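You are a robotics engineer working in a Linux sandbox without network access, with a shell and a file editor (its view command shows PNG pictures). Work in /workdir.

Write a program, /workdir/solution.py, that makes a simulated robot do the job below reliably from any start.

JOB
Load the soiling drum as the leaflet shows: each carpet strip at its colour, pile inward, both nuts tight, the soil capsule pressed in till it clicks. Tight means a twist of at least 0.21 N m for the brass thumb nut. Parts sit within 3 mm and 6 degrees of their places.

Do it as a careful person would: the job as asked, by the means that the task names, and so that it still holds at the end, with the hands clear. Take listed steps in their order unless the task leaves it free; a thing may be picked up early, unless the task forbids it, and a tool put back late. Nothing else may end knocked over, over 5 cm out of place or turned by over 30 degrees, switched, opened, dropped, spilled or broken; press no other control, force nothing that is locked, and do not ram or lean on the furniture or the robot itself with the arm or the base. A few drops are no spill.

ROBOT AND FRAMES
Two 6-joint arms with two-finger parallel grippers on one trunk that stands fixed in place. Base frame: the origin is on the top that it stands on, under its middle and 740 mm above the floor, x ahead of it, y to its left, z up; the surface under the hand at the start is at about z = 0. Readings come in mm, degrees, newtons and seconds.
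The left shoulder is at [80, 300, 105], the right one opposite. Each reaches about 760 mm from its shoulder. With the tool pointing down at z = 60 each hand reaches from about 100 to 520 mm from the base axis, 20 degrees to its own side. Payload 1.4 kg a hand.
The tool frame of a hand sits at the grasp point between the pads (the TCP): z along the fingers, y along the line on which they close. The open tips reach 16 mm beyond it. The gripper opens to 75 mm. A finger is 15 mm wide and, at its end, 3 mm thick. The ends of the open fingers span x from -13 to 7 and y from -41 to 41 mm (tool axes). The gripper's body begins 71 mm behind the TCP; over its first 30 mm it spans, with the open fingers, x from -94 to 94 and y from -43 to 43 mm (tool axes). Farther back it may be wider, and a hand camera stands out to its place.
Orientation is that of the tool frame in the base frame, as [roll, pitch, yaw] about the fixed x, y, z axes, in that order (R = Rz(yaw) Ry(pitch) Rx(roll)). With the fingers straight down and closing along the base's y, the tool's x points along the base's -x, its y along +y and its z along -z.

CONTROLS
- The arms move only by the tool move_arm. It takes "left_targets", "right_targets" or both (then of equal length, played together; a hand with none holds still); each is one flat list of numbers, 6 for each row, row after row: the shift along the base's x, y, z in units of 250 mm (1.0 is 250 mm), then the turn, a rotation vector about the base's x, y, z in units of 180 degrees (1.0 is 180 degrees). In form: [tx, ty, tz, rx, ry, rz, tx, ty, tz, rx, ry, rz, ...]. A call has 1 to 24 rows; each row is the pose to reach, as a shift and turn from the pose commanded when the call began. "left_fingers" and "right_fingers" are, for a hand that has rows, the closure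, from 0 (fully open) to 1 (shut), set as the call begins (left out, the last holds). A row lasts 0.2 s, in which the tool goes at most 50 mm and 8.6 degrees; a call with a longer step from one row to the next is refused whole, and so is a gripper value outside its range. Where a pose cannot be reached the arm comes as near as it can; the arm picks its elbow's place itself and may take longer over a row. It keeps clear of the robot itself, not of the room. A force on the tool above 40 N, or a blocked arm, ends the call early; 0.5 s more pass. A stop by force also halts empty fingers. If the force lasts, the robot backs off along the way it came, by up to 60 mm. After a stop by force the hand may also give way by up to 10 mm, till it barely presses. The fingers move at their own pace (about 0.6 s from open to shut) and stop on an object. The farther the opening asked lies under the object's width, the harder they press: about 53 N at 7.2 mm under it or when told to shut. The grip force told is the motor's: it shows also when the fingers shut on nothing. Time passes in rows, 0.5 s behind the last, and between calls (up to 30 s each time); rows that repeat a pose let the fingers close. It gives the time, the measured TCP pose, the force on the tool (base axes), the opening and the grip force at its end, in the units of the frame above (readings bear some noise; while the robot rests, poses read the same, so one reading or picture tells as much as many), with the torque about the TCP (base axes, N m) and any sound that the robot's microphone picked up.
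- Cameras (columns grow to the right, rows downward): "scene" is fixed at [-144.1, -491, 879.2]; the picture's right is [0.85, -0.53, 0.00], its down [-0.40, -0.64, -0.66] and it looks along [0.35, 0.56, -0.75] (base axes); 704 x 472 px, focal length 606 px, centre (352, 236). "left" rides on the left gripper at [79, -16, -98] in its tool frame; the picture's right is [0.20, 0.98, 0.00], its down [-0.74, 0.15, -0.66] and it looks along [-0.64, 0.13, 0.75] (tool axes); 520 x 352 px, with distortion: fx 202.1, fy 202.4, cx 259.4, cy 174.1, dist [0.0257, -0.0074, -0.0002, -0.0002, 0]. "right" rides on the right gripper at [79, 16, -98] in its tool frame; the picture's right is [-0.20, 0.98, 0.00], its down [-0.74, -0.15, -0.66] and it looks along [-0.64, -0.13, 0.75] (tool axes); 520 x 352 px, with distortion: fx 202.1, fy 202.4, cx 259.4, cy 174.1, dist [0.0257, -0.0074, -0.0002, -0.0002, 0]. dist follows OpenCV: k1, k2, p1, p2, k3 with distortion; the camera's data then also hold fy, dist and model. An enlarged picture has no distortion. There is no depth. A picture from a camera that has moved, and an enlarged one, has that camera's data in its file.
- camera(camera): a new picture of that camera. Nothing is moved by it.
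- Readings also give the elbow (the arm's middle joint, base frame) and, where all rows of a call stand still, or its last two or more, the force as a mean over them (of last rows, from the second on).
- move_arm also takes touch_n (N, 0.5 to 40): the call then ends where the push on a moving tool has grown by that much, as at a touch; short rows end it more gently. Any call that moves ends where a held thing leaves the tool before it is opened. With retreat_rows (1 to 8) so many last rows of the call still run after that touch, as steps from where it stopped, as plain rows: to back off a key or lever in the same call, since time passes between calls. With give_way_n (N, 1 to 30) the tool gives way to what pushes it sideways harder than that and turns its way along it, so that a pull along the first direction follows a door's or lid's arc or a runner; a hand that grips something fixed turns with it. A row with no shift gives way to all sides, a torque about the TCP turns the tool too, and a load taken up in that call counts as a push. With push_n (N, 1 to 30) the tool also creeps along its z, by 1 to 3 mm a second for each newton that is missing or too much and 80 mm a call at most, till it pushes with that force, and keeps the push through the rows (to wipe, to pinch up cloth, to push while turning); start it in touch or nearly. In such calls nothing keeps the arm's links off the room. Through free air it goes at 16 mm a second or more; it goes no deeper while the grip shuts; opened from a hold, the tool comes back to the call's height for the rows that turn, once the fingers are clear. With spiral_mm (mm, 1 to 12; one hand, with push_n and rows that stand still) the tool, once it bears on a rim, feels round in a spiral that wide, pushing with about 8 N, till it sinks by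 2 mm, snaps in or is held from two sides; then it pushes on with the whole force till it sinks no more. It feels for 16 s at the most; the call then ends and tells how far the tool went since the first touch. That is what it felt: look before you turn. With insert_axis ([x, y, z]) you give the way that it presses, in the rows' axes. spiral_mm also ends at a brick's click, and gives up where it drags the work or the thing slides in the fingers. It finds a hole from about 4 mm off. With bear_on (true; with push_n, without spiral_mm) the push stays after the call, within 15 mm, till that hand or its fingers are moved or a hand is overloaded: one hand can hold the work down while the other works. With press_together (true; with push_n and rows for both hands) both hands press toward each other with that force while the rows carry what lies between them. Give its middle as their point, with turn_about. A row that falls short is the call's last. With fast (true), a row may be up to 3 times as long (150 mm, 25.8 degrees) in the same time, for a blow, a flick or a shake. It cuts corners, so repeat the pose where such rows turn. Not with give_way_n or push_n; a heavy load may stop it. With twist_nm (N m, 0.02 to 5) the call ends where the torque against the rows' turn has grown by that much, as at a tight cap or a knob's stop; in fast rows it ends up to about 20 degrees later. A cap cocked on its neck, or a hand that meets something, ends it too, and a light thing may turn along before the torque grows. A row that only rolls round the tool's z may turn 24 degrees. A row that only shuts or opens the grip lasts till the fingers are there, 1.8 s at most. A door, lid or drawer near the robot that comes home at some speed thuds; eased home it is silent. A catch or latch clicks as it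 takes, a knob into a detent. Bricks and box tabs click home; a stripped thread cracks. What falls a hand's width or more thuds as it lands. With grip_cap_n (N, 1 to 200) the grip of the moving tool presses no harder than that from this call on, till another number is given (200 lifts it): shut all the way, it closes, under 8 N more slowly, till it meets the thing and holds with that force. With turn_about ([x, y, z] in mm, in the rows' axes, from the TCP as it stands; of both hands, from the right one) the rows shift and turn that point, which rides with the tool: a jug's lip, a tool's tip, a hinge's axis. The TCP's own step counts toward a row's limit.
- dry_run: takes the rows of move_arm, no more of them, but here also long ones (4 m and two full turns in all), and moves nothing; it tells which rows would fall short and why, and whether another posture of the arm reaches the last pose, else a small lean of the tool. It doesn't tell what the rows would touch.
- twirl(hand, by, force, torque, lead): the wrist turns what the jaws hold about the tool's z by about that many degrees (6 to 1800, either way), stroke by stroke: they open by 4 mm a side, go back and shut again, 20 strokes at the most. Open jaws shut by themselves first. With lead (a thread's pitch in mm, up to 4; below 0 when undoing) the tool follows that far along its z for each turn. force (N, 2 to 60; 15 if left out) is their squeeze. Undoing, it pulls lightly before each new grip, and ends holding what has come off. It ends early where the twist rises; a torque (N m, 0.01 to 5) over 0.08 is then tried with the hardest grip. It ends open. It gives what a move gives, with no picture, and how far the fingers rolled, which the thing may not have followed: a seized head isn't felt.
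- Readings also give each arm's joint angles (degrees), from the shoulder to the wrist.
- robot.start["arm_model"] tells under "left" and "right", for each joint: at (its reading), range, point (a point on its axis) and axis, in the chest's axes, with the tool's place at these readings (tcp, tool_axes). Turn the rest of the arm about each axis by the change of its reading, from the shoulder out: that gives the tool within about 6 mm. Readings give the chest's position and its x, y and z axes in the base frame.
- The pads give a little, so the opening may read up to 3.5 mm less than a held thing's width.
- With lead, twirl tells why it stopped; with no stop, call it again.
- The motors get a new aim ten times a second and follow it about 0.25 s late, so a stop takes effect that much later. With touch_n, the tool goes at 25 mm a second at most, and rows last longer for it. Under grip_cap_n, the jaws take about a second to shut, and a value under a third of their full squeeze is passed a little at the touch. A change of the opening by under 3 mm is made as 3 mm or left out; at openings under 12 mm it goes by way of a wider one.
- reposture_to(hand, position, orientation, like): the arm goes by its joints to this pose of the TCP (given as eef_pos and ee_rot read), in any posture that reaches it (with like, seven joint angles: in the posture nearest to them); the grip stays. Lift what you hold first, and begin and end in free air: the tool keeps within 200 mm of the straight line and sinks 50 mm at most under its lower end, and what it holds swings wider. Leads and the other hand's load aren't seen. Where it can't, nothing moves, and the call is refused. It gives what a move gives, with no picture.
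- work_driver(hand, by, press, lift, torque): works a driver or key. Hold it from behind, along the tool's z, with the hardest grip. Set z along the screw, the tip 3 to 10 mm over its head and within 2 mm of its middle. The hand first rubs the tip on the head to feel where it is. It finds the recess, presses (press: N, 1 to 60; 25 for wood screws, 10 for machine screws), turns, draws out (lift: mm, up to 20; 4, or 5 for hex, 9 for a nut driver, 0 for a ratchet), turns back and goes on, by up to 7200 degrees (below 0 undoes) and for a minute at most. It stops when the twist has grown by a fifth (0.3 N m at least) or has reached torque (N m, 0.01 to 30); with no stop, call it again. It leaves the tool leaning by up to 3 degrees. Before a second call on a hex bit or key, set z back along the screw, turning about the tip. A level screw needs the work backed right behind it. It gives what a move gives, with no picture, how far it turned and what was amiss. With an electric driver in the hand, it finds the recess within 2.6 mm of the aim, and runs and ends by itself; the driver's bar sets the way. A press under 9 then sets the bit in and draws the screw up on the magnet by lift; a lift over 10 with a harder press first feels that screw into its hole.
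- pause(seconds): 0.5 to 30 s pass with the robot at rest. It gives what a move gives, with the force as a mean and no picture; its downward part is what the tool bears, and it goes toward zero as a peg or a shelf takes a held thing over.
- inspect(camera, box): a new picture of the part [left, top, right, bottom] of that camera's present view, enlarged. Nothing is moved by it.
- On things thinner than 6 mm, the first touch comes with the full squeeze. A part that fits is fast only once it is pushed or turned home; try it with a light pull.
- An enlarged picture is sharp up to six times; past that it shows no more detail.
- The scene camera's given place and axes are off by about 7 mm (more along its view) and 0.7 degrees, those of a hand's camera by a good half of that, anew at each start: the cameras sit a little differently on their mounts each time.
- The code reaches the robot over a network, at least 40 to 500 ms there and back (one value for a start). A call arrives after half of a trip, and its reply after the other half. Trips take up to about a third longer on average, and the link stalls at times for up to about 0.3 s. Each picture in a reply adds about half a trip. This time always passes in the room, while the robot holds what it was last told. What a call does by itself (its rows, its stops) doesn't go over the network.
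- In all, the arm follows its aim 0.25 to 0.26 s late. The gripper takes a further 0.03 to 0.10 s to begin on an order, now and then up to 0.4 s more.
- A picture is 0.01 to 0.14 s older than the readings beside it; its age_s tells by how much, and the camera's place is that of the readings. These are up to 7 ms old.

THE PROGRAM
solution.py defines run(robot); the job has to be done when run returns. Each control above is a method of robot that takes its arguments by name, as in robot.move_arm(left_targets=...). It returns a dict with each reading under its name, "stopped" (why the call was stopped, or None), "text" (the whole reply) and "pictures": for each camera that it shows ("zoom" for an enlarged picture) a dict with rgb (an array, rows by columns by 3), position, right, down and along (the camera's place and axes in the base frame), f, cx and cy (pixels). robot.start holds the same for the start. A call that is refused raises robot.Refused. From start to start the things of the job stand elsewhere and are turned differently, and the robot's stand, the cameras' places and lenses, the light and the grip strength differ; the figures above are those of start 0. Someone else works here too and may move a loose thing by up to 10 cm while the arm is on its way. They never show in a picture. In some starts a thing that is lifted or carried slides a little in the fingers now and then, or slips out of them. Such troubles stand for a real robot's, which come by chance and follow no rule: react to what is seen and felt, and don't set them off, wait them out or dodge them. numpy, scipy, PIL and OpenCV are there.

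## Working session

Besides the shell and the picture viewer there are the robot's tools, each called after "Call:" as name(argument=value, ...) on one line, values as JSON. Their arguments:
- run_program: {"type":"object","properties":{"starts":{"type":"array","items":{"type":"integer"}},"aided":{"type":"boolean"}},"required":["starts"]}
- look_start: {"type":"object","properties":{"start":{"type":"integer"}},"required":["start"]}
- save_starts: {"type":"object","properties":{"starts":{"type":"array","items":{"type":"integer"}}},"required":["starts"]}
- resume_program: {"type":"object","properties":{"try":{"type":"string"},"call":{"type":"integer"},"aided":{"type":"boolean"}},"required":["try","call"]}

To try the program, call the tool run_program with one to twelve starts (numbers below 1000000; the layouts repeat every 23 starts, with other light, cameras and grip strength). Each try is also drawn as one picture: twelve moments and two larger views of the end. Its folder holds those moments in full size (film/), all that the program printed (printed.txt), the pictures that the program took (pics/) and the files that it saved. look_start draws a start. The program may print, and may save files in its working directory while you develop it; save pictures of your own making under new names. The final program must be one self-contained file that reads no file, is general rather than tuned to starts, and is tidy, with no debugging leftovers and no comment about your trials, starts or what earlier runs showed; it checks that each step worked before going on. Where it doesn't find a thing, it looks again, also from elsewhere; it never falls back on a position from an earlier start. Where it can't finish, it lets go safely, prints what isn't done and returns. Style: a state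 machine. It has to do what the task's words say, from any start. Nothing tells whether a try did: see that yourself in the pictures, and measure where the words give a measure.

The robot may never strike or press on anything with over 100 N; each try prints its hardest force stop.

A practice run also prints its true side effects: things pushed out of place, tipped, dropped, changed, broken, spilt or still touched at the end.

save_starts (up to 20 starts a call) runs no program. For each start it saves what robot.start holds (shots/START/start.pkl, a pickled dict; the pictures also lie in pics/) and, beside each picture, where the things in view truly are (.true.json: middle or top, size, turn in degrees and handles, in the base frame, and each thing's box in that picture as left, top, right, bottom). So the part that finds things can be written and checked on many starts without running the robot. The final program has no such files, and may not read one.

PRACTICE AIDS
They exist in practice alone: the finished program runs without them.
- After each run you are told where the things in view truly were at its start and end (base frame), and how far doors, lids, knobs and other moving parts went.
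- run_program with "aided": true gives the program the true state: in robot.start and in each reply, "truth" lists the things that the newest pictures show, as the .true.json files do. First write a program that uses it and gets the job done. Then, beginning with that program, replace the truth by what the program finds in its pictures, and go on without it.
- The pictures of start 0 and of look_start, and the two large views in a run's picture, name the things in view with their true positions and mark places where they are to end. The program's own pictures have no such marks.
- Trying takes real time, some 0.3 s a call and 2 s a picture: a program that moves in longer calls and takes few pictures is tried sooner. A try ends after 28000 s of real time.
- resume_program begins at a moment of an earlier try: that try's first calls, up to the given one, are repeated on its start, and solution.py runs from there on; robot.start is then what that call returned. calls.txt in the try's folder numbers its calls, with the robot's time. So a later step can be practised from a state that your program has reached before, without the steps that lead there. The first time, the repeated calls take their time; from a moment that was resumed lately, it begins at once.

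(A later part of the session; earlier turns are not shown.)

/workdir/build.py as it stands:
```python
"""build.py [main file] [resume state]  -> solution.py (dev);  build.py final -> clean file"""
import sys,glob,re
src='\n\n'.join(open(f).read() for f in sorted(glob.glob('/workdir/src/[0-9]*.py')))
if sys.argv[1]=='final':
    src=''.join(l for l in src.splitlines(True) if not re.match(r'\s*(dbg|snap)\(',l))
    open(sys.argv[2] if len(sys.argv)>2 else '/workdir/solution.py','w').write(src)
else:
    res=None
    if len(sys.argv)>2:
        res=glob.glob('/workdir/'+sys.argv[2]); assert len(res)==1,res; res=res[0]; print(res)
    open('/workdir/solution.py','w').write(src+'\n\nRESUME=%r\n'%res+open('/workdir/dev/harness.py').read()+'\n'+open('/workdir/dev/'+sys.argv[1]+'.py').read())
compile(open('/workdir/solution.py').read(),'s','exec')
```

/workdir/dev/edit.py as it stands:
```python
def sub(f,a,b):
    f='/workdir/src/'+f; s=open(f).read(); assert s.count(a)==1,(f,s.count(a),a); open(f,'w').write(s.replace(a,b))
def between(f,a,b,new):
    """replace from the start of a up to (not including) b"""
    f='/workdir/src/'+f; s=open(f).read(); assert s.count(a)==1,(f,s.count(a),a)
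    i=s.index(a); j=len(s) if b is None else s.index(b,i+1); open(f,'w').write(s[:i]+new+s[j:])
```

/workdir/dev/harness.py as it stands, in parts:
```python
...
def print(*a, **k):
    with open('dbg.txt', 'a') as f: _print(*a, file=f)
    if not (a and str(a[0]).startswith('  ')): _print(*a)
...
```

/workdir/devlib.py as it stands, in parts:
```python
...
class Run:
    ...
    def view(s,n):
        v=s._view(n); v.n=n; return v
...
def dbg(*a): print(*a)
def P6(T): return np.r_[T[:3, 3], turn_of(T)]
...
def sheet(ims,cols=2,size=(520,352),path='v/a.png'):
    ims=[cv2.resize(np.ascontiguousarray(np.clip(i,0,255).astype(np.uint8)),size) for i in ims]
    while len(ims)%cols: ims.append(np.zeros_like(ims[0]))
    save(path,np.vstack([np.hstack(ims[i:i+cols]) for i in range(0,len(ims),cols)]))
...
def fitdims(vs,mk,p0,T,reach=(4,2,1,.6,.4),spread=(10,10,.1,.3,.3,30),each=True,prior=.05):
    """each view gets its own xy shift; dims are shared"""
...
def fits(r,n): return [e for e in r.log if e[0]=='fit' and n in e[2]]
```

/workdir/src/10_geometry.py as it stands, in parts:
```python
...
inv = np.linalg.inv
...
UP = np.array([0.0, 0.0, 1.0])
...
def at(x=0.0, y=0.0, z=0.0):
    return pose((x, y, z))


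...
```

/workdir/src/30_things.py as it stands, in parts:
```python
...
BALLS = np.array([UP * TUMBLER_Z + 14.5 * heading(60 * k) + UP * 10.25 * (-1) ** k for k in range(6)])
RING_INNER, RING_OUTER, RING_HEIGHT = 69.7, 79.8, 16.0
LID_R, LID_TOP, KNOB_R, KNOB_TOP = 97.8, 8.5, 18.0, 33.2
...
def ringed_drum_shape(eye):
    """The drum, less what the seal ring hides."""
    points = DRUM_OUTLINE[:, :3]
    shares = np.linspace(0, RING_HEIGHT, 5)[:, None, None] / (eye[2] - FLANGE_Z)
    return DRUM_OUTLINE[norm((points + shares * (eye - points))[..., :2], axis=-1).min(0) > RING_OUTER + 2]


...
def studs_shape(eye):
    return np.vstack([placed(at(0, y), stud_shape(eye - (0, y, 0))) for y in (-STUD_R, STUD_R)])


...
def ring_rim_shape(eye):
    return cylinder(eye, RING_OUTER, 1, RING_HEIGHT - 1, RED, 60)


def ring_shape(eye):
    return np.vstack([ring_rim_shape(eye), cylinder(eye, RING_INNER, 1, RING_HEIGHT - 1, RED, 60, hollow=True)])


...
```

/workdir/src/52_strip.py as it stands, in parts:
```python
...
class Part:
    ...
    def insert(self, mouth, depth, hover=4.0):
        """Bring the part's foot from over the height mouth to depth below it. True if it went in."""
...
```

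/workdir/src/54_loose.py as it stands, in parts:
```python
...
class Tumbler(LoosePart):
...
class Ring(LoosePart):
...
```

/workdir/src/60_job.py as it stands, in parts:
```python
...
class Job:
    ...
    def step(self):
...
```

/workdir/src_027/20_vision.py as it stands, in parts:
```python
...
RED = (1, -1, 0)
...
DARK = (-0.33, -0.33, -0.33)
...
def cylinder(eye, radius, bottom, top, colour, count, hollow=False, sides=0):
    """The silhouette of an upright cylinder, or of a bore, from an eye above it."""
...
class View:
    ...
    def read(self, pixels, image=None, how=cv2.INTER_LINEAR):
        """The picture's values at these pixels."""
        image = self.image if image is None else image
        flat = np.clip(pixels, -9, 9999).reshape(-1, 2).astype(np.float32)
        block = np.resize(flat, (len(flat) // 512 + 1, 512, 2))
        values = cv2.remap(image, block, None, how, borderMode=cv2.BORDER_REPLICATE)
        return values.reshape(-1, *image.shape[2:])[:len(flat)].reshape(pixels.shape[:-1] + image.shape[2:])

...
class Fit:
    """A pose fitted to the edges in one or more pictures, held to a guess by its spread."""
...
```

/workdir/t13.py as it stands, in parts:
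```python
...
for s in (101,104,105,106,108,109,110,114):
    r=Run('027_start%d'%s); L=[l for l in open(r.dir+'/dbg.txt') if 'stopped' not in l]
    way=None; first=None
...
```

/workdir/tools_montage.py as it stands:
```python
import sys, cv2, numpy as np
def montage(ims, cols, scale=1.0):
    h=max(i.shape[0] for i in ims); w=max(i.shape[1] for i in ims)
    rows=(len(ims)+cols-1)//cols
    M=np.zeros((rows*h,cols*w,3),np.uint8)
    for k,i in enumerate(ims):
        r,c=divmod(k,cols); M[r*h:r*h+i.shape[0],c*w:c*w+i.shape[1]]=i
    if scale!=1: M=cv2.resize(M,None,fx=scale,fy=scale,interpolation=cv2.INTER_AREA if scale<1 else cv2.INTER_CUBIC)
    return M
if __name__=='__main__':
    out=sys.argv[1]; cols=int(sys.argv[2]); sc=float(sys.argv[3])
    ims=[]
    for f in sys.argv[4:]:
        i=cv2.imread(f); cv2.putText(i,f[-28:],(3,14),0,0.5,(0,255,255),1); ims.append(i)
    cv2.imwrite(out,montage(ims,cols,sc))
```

View /workdir/v/a.png

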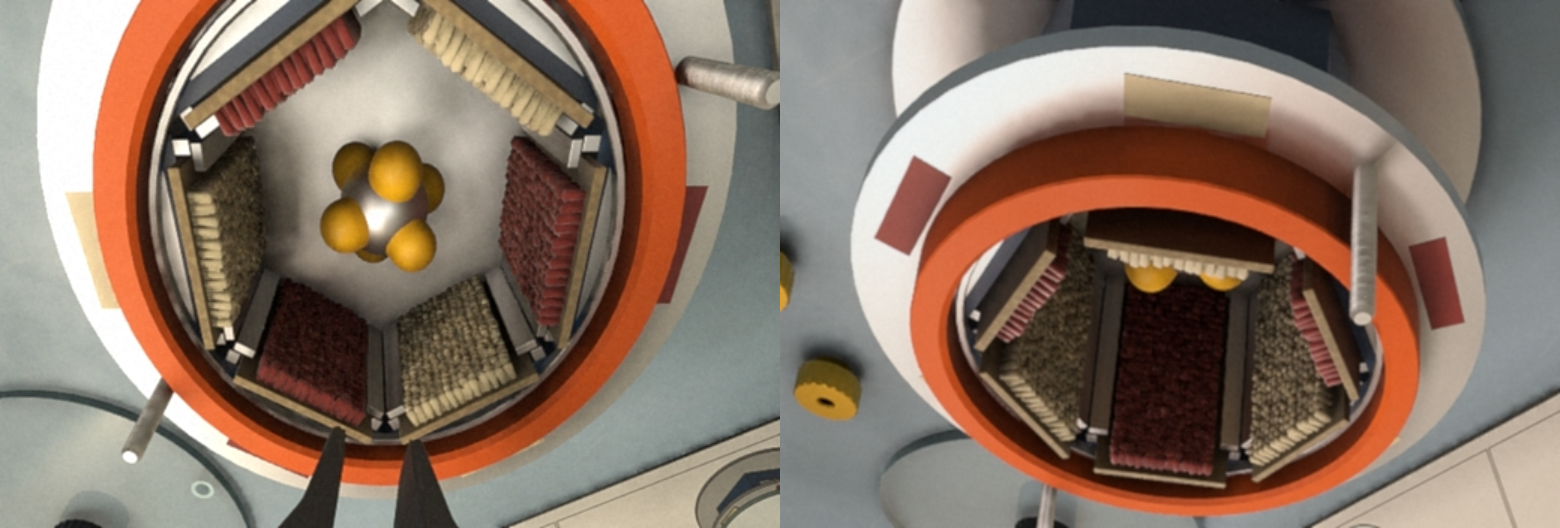

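```bash
cd /workdir; rm -f v/a.png; python3 - <<'E'
import sys; sys.path.insert(0,'dev')
from edit import *
sub('30_things.py','= 69.7, 79.8, 16.0','= 69.5, 79.0, 16.0')
sub('30_things.py','RING_OUTER, 1, RING_HEIGHT - 1, RED','RING_OUTER, 0.3, RING_HEIGHT - 1, RED')
sub('30_things.py','RING_INNER, 1, RING_HEIGHT - 1, RED','RING_INNER, 0.3, RING_HEIGHT - 1, RED')
from devlib import *
vs=[];Ts=[];V2=[]
for s in ('027_start101','027_start104','027_start105','027_start106','027_start108','027_start109','027_start114'):
    r=Run(s); L=open(r.dir+'/dbg.txt').read()
    # nut-stage sightings, refitted without lid landmarks
    n=int(re.findall(r'\[(\d+) \d+s\] == secure lid',L)[0]); f=fits(r,n); drum=f[0][3]
    ns=[n]+[int(x) for x in re.findall(r'\[(\d+) \d+s\] drum left',L[L.index('== secure lid'):])][:2]
    for n in ns:
        v=r.view(n); f=fits(r,n)[0]
        sh=lambda eye: np.vstack([ringed_drum_shape(eye),studs_shape(eye),ring_rim_shape(eye-UP*78)+np.r_[0,0,78,[0]*9]])
        g=Fit([(v,sh)],f[4],(20,20,20,4,4,4),(1.5,.8,.5))
        v.T=drum@inv(g.T)@v.T; vs.append(v); Ts.append(drum@at(z=94))
        k=Fit([(v,knob_shape)],Ts[-1],(3,3,3,.01,.01,.01),(2,1,.5))
        print(s,n,g.hits,round(g.share,2),P6(inv(f[4]@at(z=110))@g.T@at(z=110))[:3],'knob',P6(inv(Ts[-1])@k.T)[:3],round(k.share,2))
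mk=lambda p:(lambda eye: cylinder(eye,p[0],p[1],p[2],DARK,36,sides=6))
ims=fitdims(vs[:9],mk,(18,8.5,33.2),Ts[:9],reach=(2,1,.6),spread=(1,1,.01,.01,.01,.01))
sheet(ims[:4],2)
E
```

```text
027_start101 340 140 0.65 [-0.04  0.03  0.16] knob [-0.17  1.55  1.47] 1.0
027_start101 357 134 0.61 [-0.16  0.21  0.29] knob [0.19 0.71 1.13] 0.83
027_start101 371 116 0.53 [-0.23  0.21  0.14] knob [ 0.62 -0.19  0.38] 0.42
027_start104 327 129 0.6 [-0.11  0.15  0.35] knob [-0.99  0.62  1.16] 1.0
027_start104 346 117 0.53 [-0.05  0.11  0.13] knob [-0.66  0.05  1.36] 0.88
027_start104 362 108 0.49 [-0.16 -0.01 -0.22] knob [-0.08 -0.86  0.55] 0.52
027_start105 335 154 0.71 [-0.04  0.04  0.16] knob [-1.22  0.93  1.52] 1.0
027_start105 354 136 0.62 [-0.2   0.25  0.06] knob [-0.72  0.28  1.39] 0.88
027_start105 367 109 0.49 [-0.27  0.19 -0.03] knob [-0.3  -0.78  0.36] 0.4
027_start106 327 143 0.66 [-0.1   0.1   0.29] knob [-0.63  0.48  1.16] 1.0
027_start106 347 116 0.52 [-0.13  0.21 -0.01] knob [-0.27 -0.1   1.12] 0.85
027_start106 361 97 0.44 [-0.25  0.17 -0.06] knob [-0.02 -0.58  0.79] 0.5
027_start108 322 125 0.58 [-0.14  0.1   0.52] knob [-0.55 -0.21  0.56] 1.0
027_start108 339 112 0.51 [-0.3   0.49  0.45] knob [-0.37 -0.88  0.43] 0.71
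027_start108 350 102 0.46 [-0.47  0.24  0.07] knob [-0.13 -0.78  0.65] 0.33
027_start109 308 140 0.65 [-0.05  0.09  0.25] knob [-0.43  1.58  1.69] 1.0
027_start109 325 123 0.56 [-0.1   0.17  0.08] knob [0.13 0.57 1.32] 0.75
027_start109 342 100 0.45 [-0.1   0.21  0.14] knob [ 0.32 -0.19  0.46] 0.29
027_start114 302 140 0.65 [-0.08  0.11  0.45] knob [-0.42  0.75  0.94] 1.0
027_start114 319 132 0.6 [-0.01  0.21  0.2 ] knob [-0.24  0.17  1.23] 0.9
027_start114 332 106 0.48 [-0.29  0.19  0.36] knob [ 0.58 -1.12 -0.38] 0.5
[18.35  7.46 32.29] [np.float64(1.0), np.float64(0.83), np.float64(0.42), np.float64(1.0), np.float64(0.9), np.float64(0.5), np.float64(1.0), np.float64(0.9), np.float64(0.44)]
    [295.63  79.02  94.    -0.    -0.     0.08]
    [295.31  79.17  94.     0.    -0.     0.08]
    [295.35  79.32  94.     0.    -0.     0.08]
    [294.24 127.19  94.    -0.    -0.     1.91]
    [294.   127.    94.     0.    -0.     1.91]
    [294.21 127.02  94.     0.    -0.     1.91]
    [292.64 103.39  94.    -0.    -0.    -3.09]
    [292.33 103.5   94.    -0.    -0.    -3.09]
    [292.4  103.66  94.     0.    -0.    -3.09]
```

```bash
cd /workdir; grep "== find tumbler" runs/027_start113/dbg.txt | head -1; cat > dev/tum.py <<'E'
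def main(job):
    b=job.bench
    job.parts=[Tumbler(b,b.left,b.right),Ring(b,b.left)]
    while job.state!='end': job.step()
E
n=$(grep "== find tumbler" runs/027_start113/dbg.txt | head -1 | sed 's/.*\[\([0-9]*\) .*/\1/'); echo $n; python3 build.py tum "runs/027_start113/state_0${n}_find*"
```

```text
  [197 338s] == find tumbler
197
/workdir/runs/027_start113/state_0197_find.pkl
```

Call:
resume_program(try="027_start113", call=197)

```text
start 113: the program ran to its end; ended at 508 s after 112 calls; force stops 0; side effects: none; picture: runs/034_start113/film.png
truly, at the start (base frame, mm): cream carpet strip middle [312.0, 285.0, 48.0], turned -90.0 degrees; red carpet strip middle [312.0, 375.0, 48.0], turned -90.0 degrees; cream carpet strip middle [358.0, 285.0, 48.0], turned -90.0 degrees; red carpet strip middle [358.0, 375.0, 48.0], turned -90.0 degrees; cream carpet strip middle [404.0, 285.0, 48.0], turned -90.0 degrees; red carpet strip middle [404.0, 375.0, 48.0], turned -90.0 degrees; studded tumbler middle [137.0, -224.0, 19.0], turned -91.0 degrees; orange seal ring middle [389.0, 564.0, 8.0], turned -94.0 degrees; clear drum lid middle [365.0, -140.0, 17.0], turned -90.0 degrees; brass thumb nut middle [156.0, -25.0, 10.0], turned -57.0 degrees; brass thumb nut middle [108.0, -109.0, 10.0], turned -98.0 degrees; soil capsule middle [240.0, 440.0, 34.0], turned -90.0 degrees; notebook middle [575.0, -370.0, 7.0], turned -86.0 degrees; soiling drum middle [295.0, 110.0, 61.0], turned -90.0 degrees; leaflet middle [584.0, 117.0, 133.0], turned -88.0 degrees
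truly, at the end (base frame, mm): cream carpet strip middle [269.0, 66.0, 49.0], turned 150.0 degrees; red carpet strip middle [244.0, 110.0, 49.0], turned 90.0 degrees; cream carpet strip middle [269.0, 154.0, 49.0], turned 30.0 degrees; red carpet strip middle [320.0, 66.0, 49.0], turned -150.0 degrees; cream carpet strip middle [346.0, 110.0, 49.0], turned -90.0 degrees; red carpet strip middle [321.0, 154.0, 49.0], turned -30.0 degrees; studded tumbler middle [292.0, 111.0, 25.0], turned -90.0 degrees; orange seal ring middle [295.0, 110.0, 86.0], turned -168.0 degrees; clear drum lid middle [365.0, -140.0, 17.0], turned -90.0 degrees; brass thumb nut middle [156.0, -25.0, 10.0], turned -57.0 degrees; brass thumb nut middle [108.0, -109.0, 10.0], turned -98.0 degrees; soil capsule middle [240.0, 440.0, 34.0], turned -90.0 degrees; soiling drum middle [295.0, 110.0, 61.0], turned -90.0 degrees; notebook middle [575.0, -370.0, 7.0], turned -86.0 degrees; leaflet middle [584.0, 117.0, 133.0], turned -88.0 degrees
real 228 s cpu 7 s calls 309 robot 508 s
```

```bash
cd /workdir; grep -v "\] stopped in\|every row\|would fall" $(ls -d runs/0*_start113 | tail -1)/dbg.txt | cut -c1-150 | head -70
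```

```text
  [197 0s] == find tumbler
  [201 343s] fit tumbler [ 134.42 -236.1    -0.38   -0.08    0.11   13.32] [ 0.48  0.77 -0.38] 56 0.93
  [208 347s] grasp right True [ 128.15 -236.46   40.67] 3.321516932005459 0.0
  [208 347s] == draw_out tumbler
  [211 354s] place [ 195.57 -172.01   40.67]
  [216 362s] fit tumbler [ 134.   -233.71   -0.27   -0.21    0.09   13.85] [ 0.14  2.42 -0.27] 51 1.0
  [218 364s] fit tumbler [ 134.92 -233.3    -0.12   -0.29    0.22   13.77] [ 1.    0.17 -0.11] 51 0.86
  [223 372s] take tumbler 41.7 [ 0.1  -0.77 -0.65 -0.12  0.1  -0.01]
  [230 387s] == find tumbler
  [236 396s] fit tumbler [ 200.51 -167.66   -0.88   -0.     -0.12  -65.85] [ 0.68 -0.57 -0.88] 59 0.97
  [237 396s] grasp left False [ 203.25 -167.94   39.26] -5.846232352963765 22.999999999999993
  [237 396s] == pick tumbler
  [241 405s] fit tumbler [ 201.37 -166.02   -0.17   -0.06    0.21  -65.73] [-1.14  1.45 -0.17] 54 0.96
  [243 407s] fit tumbler [ 202.12 -166.27    0.41   -0.11    0.35  -65.64] [0.54 0.58 0.41] 39 0.98
  [249 416s] take tumbler 42.1 [-0.12  0.4  -2.69  0.04  0.23 -0.04]
  [250 417s] == place tumbler
  [254 424s] drum left [ 0.33 -0.38  0.35 -0.19 -0.02 -0.12] 136 0.85 0.34
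  [255 424s] held [-0.76 -1.77  2.57 -0.51 -0.13 -0.24] 0.83 0.35375014730347293 42.1
  [259 431s] drum left [ 0.24  1.   -0.11  0.2   0.11  0.08] 119 0.56 0.11
  [264 438s] lag [-6.   2.   6.6] [   0.77   -1.58   13.07   -0.4    -0.53 -104.93]
  [266 442s] == check tumbler
  [269 445s] drum left [-0.96 -0.87  0.06 -0.18  0.02 -0.06] 147 0.92 0.27
  [270 445s] check [-2.31  0.35 -0.7  -0.27  0.17 15.59] 40 0.73
  [270 445s] == secure tumbler
  [270 445s] == find seal ring
  [276 453s] fit seal ring [392.27 554.1    1.91   0.48  -0.41  -0.  ] [-2.28 -2.37  1.91] 113 0.94
  [277 453s] grasp left False [371.64 482.78  23.91] -16.133720261746355 0.0
  [277 453s] == pick seal ring
  [281 461s] fit seal ring [392.38 554.44   4.57   0.43  -0.26  -0.  ] [0.11 0.34 4.57] 96 0.8
  [283 463s] fit seal ring [392.26 554.38   4.17   0.45  -0.32  -0.  ] [-0.1  -0.03  4.17] 84 0.74
  [287 470s] take seal ring 8.2 [-0.43  1.23 -1.29  0.56  0.07  0.43]
  [288 471s] == place seal ring
  [291 478s] drum left [ 0.11  1.09  0.1   0.12  0.04 -0.01] 180 0.78 0.19
  [292 478s] held [ 1.65 -1.33  0.51 -0.39 -0.04  0.  ] 0.76 0.3910865215266572 8.2
  [296 483s] drum left [-0.04 -0.78  0.12 -0.13 -0.04 -0.02] 152 0.65 0.18
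  [297 483s] held [ 0.04 -0.18  0.2  -0.16  0.01  0.  ] 0.74 0.4556219446059794 8.2
  [300 488s] aim [  0.06   1.31  85.91   0.02   0.1  -72.19]
  [302 495s] lag [  0.17  -0.06  78.59  -0.1   -0.25 -72.11] [ 1.  -1.5  0.8]
  [304 499s] == check seal ring
  [308 504s] drum left [-0.11 -0.02 -0.46  0.23 -0.07 -0.27] 143 0.91 0.27
  [308 504s] check [-0.08 -0.73 -0.09 -0.27 -0.22 -0.  ] 0.6333333333333333
  [308 504s] == secure seal ring
  [308 504s] == stop 
real 228 s cpu 7 s calls 309 robot 508 s
```

```bash
cd /workdir; for d in runs/026* runs/027* runs/034*; do awk '/== pick tumbler/{f=1} /== find seal/{f=0} f' $d/dbg.txt | grep "take\|held\|lag\|] check" | tail -4 | sed 's/^ *\[[^]]*\] //' | awk -v d=${d#runs/} '/^take/{t=$3} /^held/{gsub(/[][]/," "); h=$2" "$3" "$4} /^lag/{l=$0} /^check/{gsub(/[][]/," "); if(l) print d,t,"held",h,l,"->",$2,$3,$7}' | tr -s ' '; done
```

```text
026_start100 42.3 held 0.34 -1.07 1.32 lag [ 0. 0.1 -1. ] [ 0.51 -0.48 10.47 0.34 0.84 15.07] -> 0.57 -1.34 14.04
026_start102 42.1 held 0.42 0.02 1.01 lag [-3.1 0.7 1.4] [ -0.41 -0.04 11.73 0.68 -0.14 135.08] -> 1.3 -1.06 11.24
026_start103 42.1 held -0.36 -0.56 0.96 lag [-0.4 -0.7 -1.8] [-0.02 -0.42 10.73 -0.5 0.46 14.87] -> 2.18 -0.94 15.09
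026_start104 42.1 held -0.09 -0.73 0.99 lag [ 0.6 -0.6 -0.2] [ 0.98 -0.23 11.93 -1.52 -1.16 134.82] -> 1.25 -3.22 15.69
026_start105 42.0 held -1.08 0.17 -2.13 lag [ 0.2 0.2 -2.6] [ -0.42 0.26 10.63 -0.63 0.66 135.02] -> 0.8 -0.65 14.11
027_start101 42.2 held 0.42 -0.21 1.55 lag [-1.1 0.2 1.9] [ 0.37 -0.5 10.84 -0.13 -0.4 135.24] -> 1.38 -0.36 14.68
027_start104 42.1 held -0.01 -0.07 0.48 lag [-0.5 -0.6 -1.8] [ 0.06 -0.41 9.26 -0.8 0.58 15.14] -> 0.88 -1.49 15.43
027_start105 42.3 held 0.38 -0.58 2.17 lag [-4.2 1.2 5. ] [-0.75 -0.84 12.27 3.71 3.04 14.9 ] -> -1.19 -1.07 12.2
027_start106 42.1 held -0.92 0.63 -1.5 lag [-0.3 -0.4 -2.2] [ 0.19 -0.79 10.23 0.74 1.52 15. ] -> 0.46 -1.34 13.27
027_start108 42.2 held -0.17 -0.06 2.02 lag [-2.5 -0.1 1.9] [-0.59 -0.72 9.92 -0.73 -0.08 14.78] -> -0.13 -0.4 13.98
027_start109 42.1 held -0.32 -0.28 0.93 lag [ 0.2 0.2 -0.4] [ -0.52 0. 10.36 -0.36 -0.24 135.13] -> -0.25 0.08 11.38
027_start110 42.0 held 0.18 -0.74 -3.67 lag [-0.4 0.6 -0.6] [ 2.09 2.73 15.01 3.16 -29.15 130.97] -> 1.48 3.62 13.74
027_start111 42.2 held 0.95 0.15 0.79 lag [-1.9 0.6 2.1] [ -0.18 0.09 10.58 -0.85 0.6 135.02] -> 0.44 0.35 12.98
027_start114 42.1 held -0.64 -0.69 0.2 lag [-0.4 -0.1 -2. ] [ 0.09 -0.24 10.26 -0.26 0.71 14.98] -> 0.95 0.07 12.83
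034_start113 42.1 held -0.76 -1.77 2.57 lag [-6. 2. 6.6] [ 0.77 -1.58 13.07 -0.4 -0.53 -104.93] -> -2.31 0.35 15.59
```

```bash
cd /workdir && wc -l src/*.py && cat src/54_loose.py
```

```text
  103 src/10_geometry.py
  215 src/20_vision.py
  267 src/30_things.py
  351 src/40_arm.py
  148 src/50_bench.py
  182 src/52_strip.py
  418 src/54_loose.py
  260 src/56_fasten.py
  112 src/60_job.py
 2056 total
class LoosePart(Part):
    """A part that lies anywhere on the top, and may be moved while the hand is on its way."""

    stands_alone = True
    shape = None
    size = 0.0
    level = 0.0
    yaws = (0,)
    spread = (5, 5, 1.2, 0.5, 0.5, 5)
    opening = FULL_OPENING
    force = 200.0

    def __init__(self, bench, *arms):
        super().__init__(bench, arms[0])
        self.arms = arms
        self.tried = []
        self.grasp = None

    def spots(self, view):
        """Places in this view where the part may be."""
        raise NotImplementedError

    def grasps(self):
        """Arms and tool poses that grip the part where it lies, the better ones first."""
        raise NotImplementedError

    def rough_grasps(self):
        """Those that will do to draw the part out of a cramped place."""
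        return ()

    def extent(self, T, margin):
        return apply(T, grid(*[(-self.size - margin, self.size + margin)] * 2, (0,)))

    def fit(self, view, guess, reach, yaws):
        step = max(1.5, reach / 10)
        guess = at(z=self.level - guess[2, 3]) @ guess
        start = search(view, self.shape, around(guess, step, reach, reach, 2 * (self.spread[2] // 2), yaws), step)
        fit = Fit([(view, self.shape)], start, self.spread, (3.5, 2.2, 1.5, 1, 0.7))
        dbg('fit', self.name, P6(fit.T), P6(inv(guess) @ fit.T)[:3], fit.hits, round(fit.share, 2))
        return fit.T if fit.share > 0.42 and fit.hits > 24 else None

    def spot_in(self, arm, view):
        """The part's pose, if it is at one of the likely places of this view."""
        seen = [self.bench.drum[:3, 3]]
        for spot in self.spots(view):
            if len(seen) < 5 and norm(spot[:2] - seen[0][:2]) > FLANGE_R and norm(np.array(seen) - spot, axis=1).min() > 12:
                seen.append(spot)
                guess = at(spot[0], spot[1], self.level)
                found = self.fit(arm.look(self.extent(guess, 30)), guess, 20, self.yaws)
                if found is not None:
                    return found
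        return None

    def find(self):
        self.picked_at = None
        for arm in dict.fromkeys([*self.arms, self.bench.left, self.bench.right]):
            self.bench.take_over(arm)
            arm.rise()
            arm.grip(FULL_OPENING)
            for view in self.bench.scan(arm, None if self.lying is None else self.lying[:3, 3]):
                found = self.spot_in(arm, view)
                if found is not None:
                    self.lying = upright(found)
                    return self.choose_grasp()
        raise Trouble("it is not found")

    def best_of(self, grasps):
        """The first untried grasp with room enough round it, else the one with the most."""
        best, room = None, 0.0
        for arm, T in grasps:
            clearance = min(12.0, self.bench.clearance(arm, T, self.opening))
            fresh = all(other is not arm or norm(gap(T, tried)) > 5 for other, tried in self.tried)
            if fresh and clearance > room and arm.comes_down_to(T):
                self.bench.take_over(arm)
                if arm.keeps_clear(T):
                    best, room = (arm, T), clearance
        return best

    def choose_grasp(self):
        best = self.best_of(self.grasps())
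        self.cramped = best is None
        best = best or self.best_of(self.rough_grasps())
        self.tried = [] if best is None else self.tried + [best]
        if best is None:
            raise Trouble("it cannot be gripped where it lies")
        self.arm, self.grasp = best[0], inv(self.lying) @ best[1]
        dbg('grasp', self.arm.side, self.cramped, P6(best[1])[:3], bearing(-best[1][:3, 0]), tilt_of(best[1]))

    def pick(self):
        arm = self.arm
        self.bench.take_over(arm)
        arm.rise()
        arm.travel(arm.raised(self.lying @ self.grasp, SAFE_Z))
        arm.grip(self.opening)
        for height, reach in ((55, 18), (25, 5)):
            arm.travel(arm.eased(at(z=height) @ self.lying @ self.grasp), stride=20)
            found = self.fit(arm.look(self.extent(self.lying, reach + 8)), self.lying, reach, (0,))
            if found is None:
                raise Trouble("it is no longer where it was")
            self.lying = found
        self.take(self.grasp, self.force)
        arm.lift(18)

    def free_place(self):
        """A bare place with room round it, which both arms reach, as a pose for the tool that grips the part."""
        bench, arm, grasp = self.bench, self.arm, self.lying @ self.grasp
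        middle = (bench.left.foot + bench.right.foot) / 2
        keep_off = [(bench.drum[:3, 3], FLANGE_R + 90), (middle, 110), (bench.left.foot, 175), (bench.right.foot, 175)]
        points = [middle + (x, y, 0) for x, y in grid(np.arange(60, 200, 20), span(220, 20))]
        points = [p for p in points if all(norm((p - q)[:2]) > room for q, room in keep_off)]
        points.sort(key=lambda p: norm(p - self.lying[:3, 3]))
        for view in bench.scan(arm, points[0]):
            for point in (p for p in points if norm(p - view.eye) < 400 and is_bare(view, p * (1, 1, 0), 48)):
                turn = arm.azimuth(point) - bearing(-grasp[:3, 0])
                T = at(*point[:2]) @ rz(turn) @ at(*-self.lying[:2, 3]) @ grasp
                if arm.comes_down_to(T) and arm.keeps_clear(T):
                    return T
        raise Trouble("there is no free place to draw it to")

    def draw_out(self):
        place = self.free_place()
        dbg('place', P6(place)[:3])
        self.pick()
        self.picked_at = place
        self.put_back()
        self.lying = upright(place @ inv(self.grasp))


def middles(patches):
    return [patch.mean(0) for patch in sorted(patches, key=len, reverse=True)]


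class Tumbler(LoosePart):
    name = "tumbler"
    widths = (34, 48)
    shape = staticmethod(tumbler_shape)
    size = 30.0
    yaws = span(56, 8)
    opening = 62.0
    LEAN = 23.0

    def spots(self, view):
        return middles(blobs(view, merged(colour_mask(view, "yellow", 0.5), 9), TUMBLER_Z, 750, 3500))

    def across(self, yaw, lean):
        """The grasp across the upper balls at this heading in the tumbler's frame."""
        middle = 7.25 * np.cos(np.radians(3 * (yaw - 60))) * heading(yaw) + UP * BALLS[0, 2]
        return self.lying @ pinch(middle, yaw, lean, 11.5)

    def grasps(self):
        for lean in (self.LEAN, self.LEAN + 5, self.LEAN - 5):
            for arm in self.arms:
                for yaw in (60, 180, 300):
                    yield arm, self.across(yaw, lean)

    def rough_grasps(self):
        for lean, askew, yaw in grid((0, 12, 24, 34), (0, 30, 10, -10, 20, -20), range(0, 360, 60)):
            for arm in self.arms:
                yield arm, self.across(yaw + askew, lean)

    def measure(self):
        """See how the tumbler sits in the fingers."""
        view = self.arm.look(apply(self.carried, grid((-35, 35), (-35, 35), (0, 40))))
        start = search(view, tumbler_shape, around(self.carried, 1.5, 3, 3, 3, (0,), span(8, 4), span(8, 4)), 1.5)
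        fit = Fit([(view, tumbler_shape)], self.carried, (2, 2, 2, 6, 6, 4), (3, 2, 1, 0.7), start)
        dbg('held', P6(inv(self.carried) @ fit.T), round(fit.share, 2), fit.doubt(), self.arm.width)
        if fit.share > 0.5:
            self.held = inv(self.arm.tool) @ fit.T

    def over(self, z):
        """The tool pose that has the tumbler on the drum's axis with its lowest point at the height z."""
        arm, drum = self.arm, self.bench.drum
        # The leaflet shows the balls in line with these headings, at which the camera also misses the studs.
        yaw = min((75, 195, 315), key=lambda a: abs(wrap(bearing(drum[:3, 0]) + a - arm.azimuth(drum[:3, 3]))))
        askew = wrap(bearing((pinch((0, 0, 0), 0, self.LEAN) @ self.held)[:3, 0]) - 60, 120)
        tool = pinch((0, 0, 0), yaw - np.clip(askew, -8, 8), self.LEAN, 0)
        foot, balls = (tool @ self.held)[:3, 3], apply(tool @ self.held, BALLS)
        return arm.eased(drum @ at(-foot[0], -foot[1], z + BALL_R - balls[:, 2].min()) @ tool, apply(drum, UP * z))

    def place(self):
        arm = self.arm
        arm.rise(self.carry_z)
        arm.travel(self.over(STUD_TOP + 15))
        arm.glide(self.over(STUD_TOP - 15))
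        self.bench.sight_drum(arm)
        self.measure()
        arm.settle(self.over(FLANGE_Z), 1.5, 2)
        arm.lower(self.over(FLOOR_Z + 16))
        with contextlib.suppress(Trouble):
            self.bench.sight_drum(arm)
        # The fingers would bear on the strips if the hand went any lower.
        arm.settle(self.over(FLOOR_Z + 4), 0.7, 5)
        dbg('lag', arm.force, P6(inv(self.bench.drum) @ self.carried))
        if arm.tool[2, 3] > self.over(FLOOR_Z + 14)[2, 3]:
            raise Trouble("it does not go down into the drum")
        self.let_go(4.5)
        arm.lift(50)

    def check(self):
        self.bench.overview()
        floor = self.bench.drum @ at(z=FLOOR_Z)
        view = self.bench.left.look(self.extent(floor, 20)).tints()
        start = search(view, tumbler_shape, around(floor, 2, 18, 18, 0, self.yaws), 2)
        fit = Fit([(view, tumbler_shape)], start, (5, 5, 0.5, 0.5, 0.5, 5), (3, 1.5, 1), contrast=4)
        dbg('check', P6(inv(floor) @ fit.T), fit.hits, round(fit.share, 2))
        return fit.share > 0.42


class Ring(LoosePart):
    name = "seal ring"
    widths = (5, 12.5)
    shape = staticmethod(ring_shape)
    size = RING_OUTER
    spread = (5, 5, 6, 2, 2, 0.1)
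    opening = 34.0
    seen = None

    def spots(self, view):
        """The centres of circles through the orange patches."""
        found = []
        for patch in sorted(blobs(view, colour_mask(view, "orange", 0.6), 8, 900, 15000), key=len, reverse=True):
            xy = patch[:, :2]
            x, y, rest = np.linalg.lstsq(np.c_[2 * xy, np.ones(len(xy))], (xy ** 2).sum(1), rcond=None)[0]
            if 55 ** 2 < rest + x * x + y * y < 95 ** 2:
                found.append(np.array([x, y, 0]))
        return found

    def grasps(self):
        """By the wall, with the ring to the left of the fingers."""
        middle = self.lying[:3, 3]
        for lean, roll in grid((0, 10, 20, 30), (-55, -70, -40, -85, -25, -10, 10, 30)):
            yaw = self.arm.azimuth(middle) + roll
            yield self.arm, pinch(middle + (RING_INNER + RING_OUTER) / 2 * heading(yaw - 90) + UP * 10, yaw, lean)

    def measure(self):
        arm = self.arm
        view = arm.look()
        start = search(view, ring_shape, around(self.carried, 1.5, 4, 4, 6, (0,), span(4, 2), span(4, 2)), 1.5)
        fit = Fit([(view, ring_shape)], self.carried, (3, 3, 3, 3, 3, 0.1), (3, 2, 1, 0.7), start)
        dbg('held', P6(inv(self.carried) @ fit.T), round(fit.share, 2), fit.doubt(), arm.width)
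        if fit.share > 0.4:
            self.held = inv(arm.tool) @ fit.T

    def over(self, z):
        """The tool pose that has the ring round the drum's axis at the height z."""
        drum = self.bench.drum
        side = min((0, 180), key=lambda a: norm(apply(drum, 70 * heading(a)) - self.arm.foot))
        ring = drum @ at(z=z) @ rz(side - bearing(inv(self.held)[:3, 3]))
        return self.arm.eased(ring @ inv(self.held), ring[:3, 3], 1.5)

    def place(self):
        arm = self.arm
        arm.rise(self.carry_z)
        arm.travel(self.over(STUD_TOP + 18))
        self.bench.sight_drum(arm)
        self.measure()
        arm.settle(self.over(STUD_TOP + 8))
        arm.settle(self.over(97))
        self.bench.sight_drum(arm)
        self.measure()
        arm.settle(self.over(COLLAR_Z + 5), 0.6, 3)
        dbg('aim', P6(inv(self.bench.drum) @ self.carried))
        arm.lower(self.over(FLANGE_Z), 3, 6)
        arm.stir(2.0, 1.5)
        dbg('lag', P6(inv(self.bench.drum) @ self.carried), arm.force)
        self.let_go(6)
        self.bench.landmarks["drum"] = np.eye(4), ringed_drum_shape
        self.bench.landmarks.update({way: (at(0, way * STUD_R), stud_shape) for way in (-1, 1)})
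        arm.lift(45)

    def check(self):
        view = self.bench.watch()
        seat = self.bench.drum @ at(z=FLANGE_Z)
        start = search(view, ring_shape, around(seat, 1.5, 12, 12, 3), 1.5)
        fit = Fit([(view, ring_shape)], seat, (6, 6, 3, 3, 3, 0.1), (3, 1.5, 0.8), start)
        off = inv(seat) @ fit.T
        dbg('check', P6(off), fit.share)
        self.seen = fit.T if fit.share > 0.4 else None
        return self.seen is not None and norm(off[:2, 3]) < 2.3 and tilt_of(off) < 1.1

    def mend(self):
        """A ring that rides on the collar stands out on its low side. Push that in, clear of the studs."""
        if self.seen is None:
            return False
        arm, drum = self.arm, self.bench.drum
        off = inv(drum) @ self.seen
        sides = [*range(-60, 61, 5), *range(120, 241, 5)]
        outward = drum[:3, :3] @ max(map(heading, sides), key=lambda side: side @ (off[:3, 3] + 200 * off[:3, 2]))
        yaw = arm.azimuth(drum[:3, 3]) + wrap(bearing(outward) + 90 - arm.azimuth(drum[:3, 3]), 180)

        def tips(radius, z):
            point = drum[:3, 3] + outward * radius + UP * z
            return arm.eased(pinch(point, yaw, 0, FINGERTIP), point)

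        clear = RING_OUTER + norm(off[:2, 3]) + 13
        arm.travel(tips(clear, SAFE_Z))
        arm.grip(0, 20.0)
        arm.settle(tips(clear, FLANGE_Z + 7), 1.5, 2)
        arm.glide(tips(RING_OUTER + 1, FLANGE_Z + 7), 3)
        arm.glide(tips(clear, FLANGE_Z + 12))
        arm.rise()
        return True

    def secure(self):
        self.bench.landmarks["ring"] = at(*(inv(self.bench.drum) @ self.seen)[:2, 3], FLANGE_Z), ring_rim_shape


class Lid(LoosePart):
    name = "lid"
    widths = (30, 39)
    shape = staticmethod(lid_shape)
    size = 85.0
    opening = 56.0
    LEAN = 25.0

    def spots(self, view):
        return middles(blobs(view, dark_mask(view), KNOB_TOP / 2, 650, 2200))

    def fit(self, view, guess, reach, yaws):
        knob = search(view, knob_shape, around(guess, 1.5, reach, reach), 1.5)
        knob = Fit([(view, knob_shape)], knob, (5, 5, 1, 0.3, 0.3, 0.1), (3, 2, 1))
        if knob.share < 0.6:
            return None
        turns = span(90, 1) if reach >= 20 else span(4, 1)
        start = search(view, holes_shape, around(knob.T, 1.5, 3, 3, 0, turns), 1.0)
        fit = Fit([(view, lid_shape)], start, (5, 5, 2, 0.7, 0.7, 3), (3, 2, 1, 0.7), contrast=5)
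        dbg('fit', self.name, P6(fit.T), P6(inv(guess) @ fit.T)[:3], fit.hits, round(fit.share, 2), knob.share)
        return upright(fit.T) if fit.share > 0.5 else None

    def grasps(self):
        """By the knob, turned so that the arm reaches the drum and the camera sees both holes there."""
        drum = self.bench.drum
        toward = wrap(self.arm.azimuth(drum[:3, 3]) - bearing(drum[:3, 0]), 180)
        for roll, turn in grid((20, 10, 0, 30), (0, 180)):
            yield self.arm, self.lying @ pinch(UP * (KNOB_TOP - 11), toward - roll * np.sign(toward) + turn, self.LEAN)

    def measure(self, eye):
        """See from the camera of the arm eye where the held lid is."""
        guess = self.carried
        view = eye.look(apply(guess, spokes(12) * (LID_R + 8) + UP * LID_TOP))
        holes = holes_shape if eye is self.arm else near_hole_shape
        start = search(view, lid_body_shape, around(guess, 1.5, 6, 6, 7.5, (0,), span(3, 1.5), span(3, 1.5)), 1.5)
        body = Fit([(view, lid_body_shape)], guess, (3, 3, 3, 3, 3, 0.01), (2, 1, 0.6), start, 5)
        start = search(view, holes, around(body.T, 0.75, y=1.5, yaws=span(6, 0.4)), 0.75)
        fit = Fit([(view, lid_body_shape), (view, holes)], guess, (2, 2, 2, 3, 3, 3), (1.2, 0.8, 0.6), start, 5)
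        dbg('held', eye.side, P6(inv(guess) @ fit.T), round(fit.share, 2), np.round([fit.doubt((0, 86, 0)), fit.doubt((0, -86, 0))], 2), self.arm.width)
        dbg('   at', P6(inv(self.bench.drum) @ fit.T))
        if fit.share < 0.35:
            raise Trouble("it is not seen in the hand")
        self.held = inv(self.arm.tool) @ fit.T

    def seat(self, lid):
        """The lid's place nearest to this pose."""
        return max((self.bench.drum @ rz(a) for a in (0, 180)), key=lambda T: T[:3, 0] @ lid[:3, 0])

    def holes(self):
        """The mouths of the held lid's holes, measured from the tops of their studs."""
        ends = grid((0,), (-STUD_R, STUD_R), (0,))
        return apply(inv(self.seat(self.carried)) @ self.carried, ends) - ends - UP * STUD_TOP

    def over(self, z):
        """The tool pose that has the lid's holes over the studs, its foot at the height z."""
        drum = self.bench.drum
        lids = [drum @ at(z=z) @ rz(a) for a in (0, 180)]
        lid = min(lids, key=lambda T: (T @ inv(self.held))[:3, 0] @ heading(self.arm.azimuth(drum[:3, 3])))
        return self.arm.eased(lid @ inv(self.held), lid[:3, 3], 1.5)

    def thread(self, eye):
        """Line the holes up just over the studs and set them on. True if both studs went in."""
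        arm = self.arm
        arm.glide(self.over(STUD_TOP + 9))
        for _ in range(4):
            arm.settle(self.over(STUD_TOP + 5), 0.6, 2)
            self.measure(eye)
            dbg('holes', self.holes().ravel())
            if norm(self.holes()[:, :2], axis=1).max() < 1.0:
                break
        arm.shift(-UP * (self.holes()[:, 2].mean() + 5), stride=3)
        for radius in (0.0, 3.0, 4.5):
            if radius:
                arm.stir(radius, 1.5)
            self.measure(eye)
            dbg('lag', arm.force, self.holes().ravel())
            if self.holes()[:, 2].max() < -2.2:
                return True
        arm.lift(20)
        self.measure(eye)
        return False

    def place(self):
        arm, eye = self.arm, self.bench.left
        if self.carried[2, 3] < LID_Z:
            self.measure(arm)
        self.bench.watch()
        arm.rise(self.carry_z)
        arm.travel(self.over(STUD_TOP + 18))
        self.measure(eye)
        if not any(self.thread(eye) for _ in range(3)):
            raise Trouble("it does not go over the studs")
        lag = arm.lower(self.over(LID_Z - 2), 4)
        dbg('lag', lag, arm.force, self.holes().ravel())
        if lag > 12:
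            raise Trouble("it sticks on the studs")
        self.let_go(14)
        arm.lift(30)

    def check(self):
        self.bench.park(self.arm)
        view = self.bench.watch()
        seat = self.bench.drum @ at(z=LID_Z)
        fit = Fit([(view, lid_body_shape)], seat, (3, 3, 5, 3, 3, 1), (5, 3, 1.5, 0.8), contrast=5)
        off = inv(seat) @ fit.T
        dbg('check', P6(off), fit.share)
        self.lying = fit.T
        return fit.share > 0.5 and norm(off[:3, 3]) < 2.5 and tilt_of(off) < 1.5

    def secure(self):
        self.bench.landmarks["lid"] = at(*(inv(self.bench.drum) @ self.lying)[:2, 3], LID_Z), lid_body_shape
```

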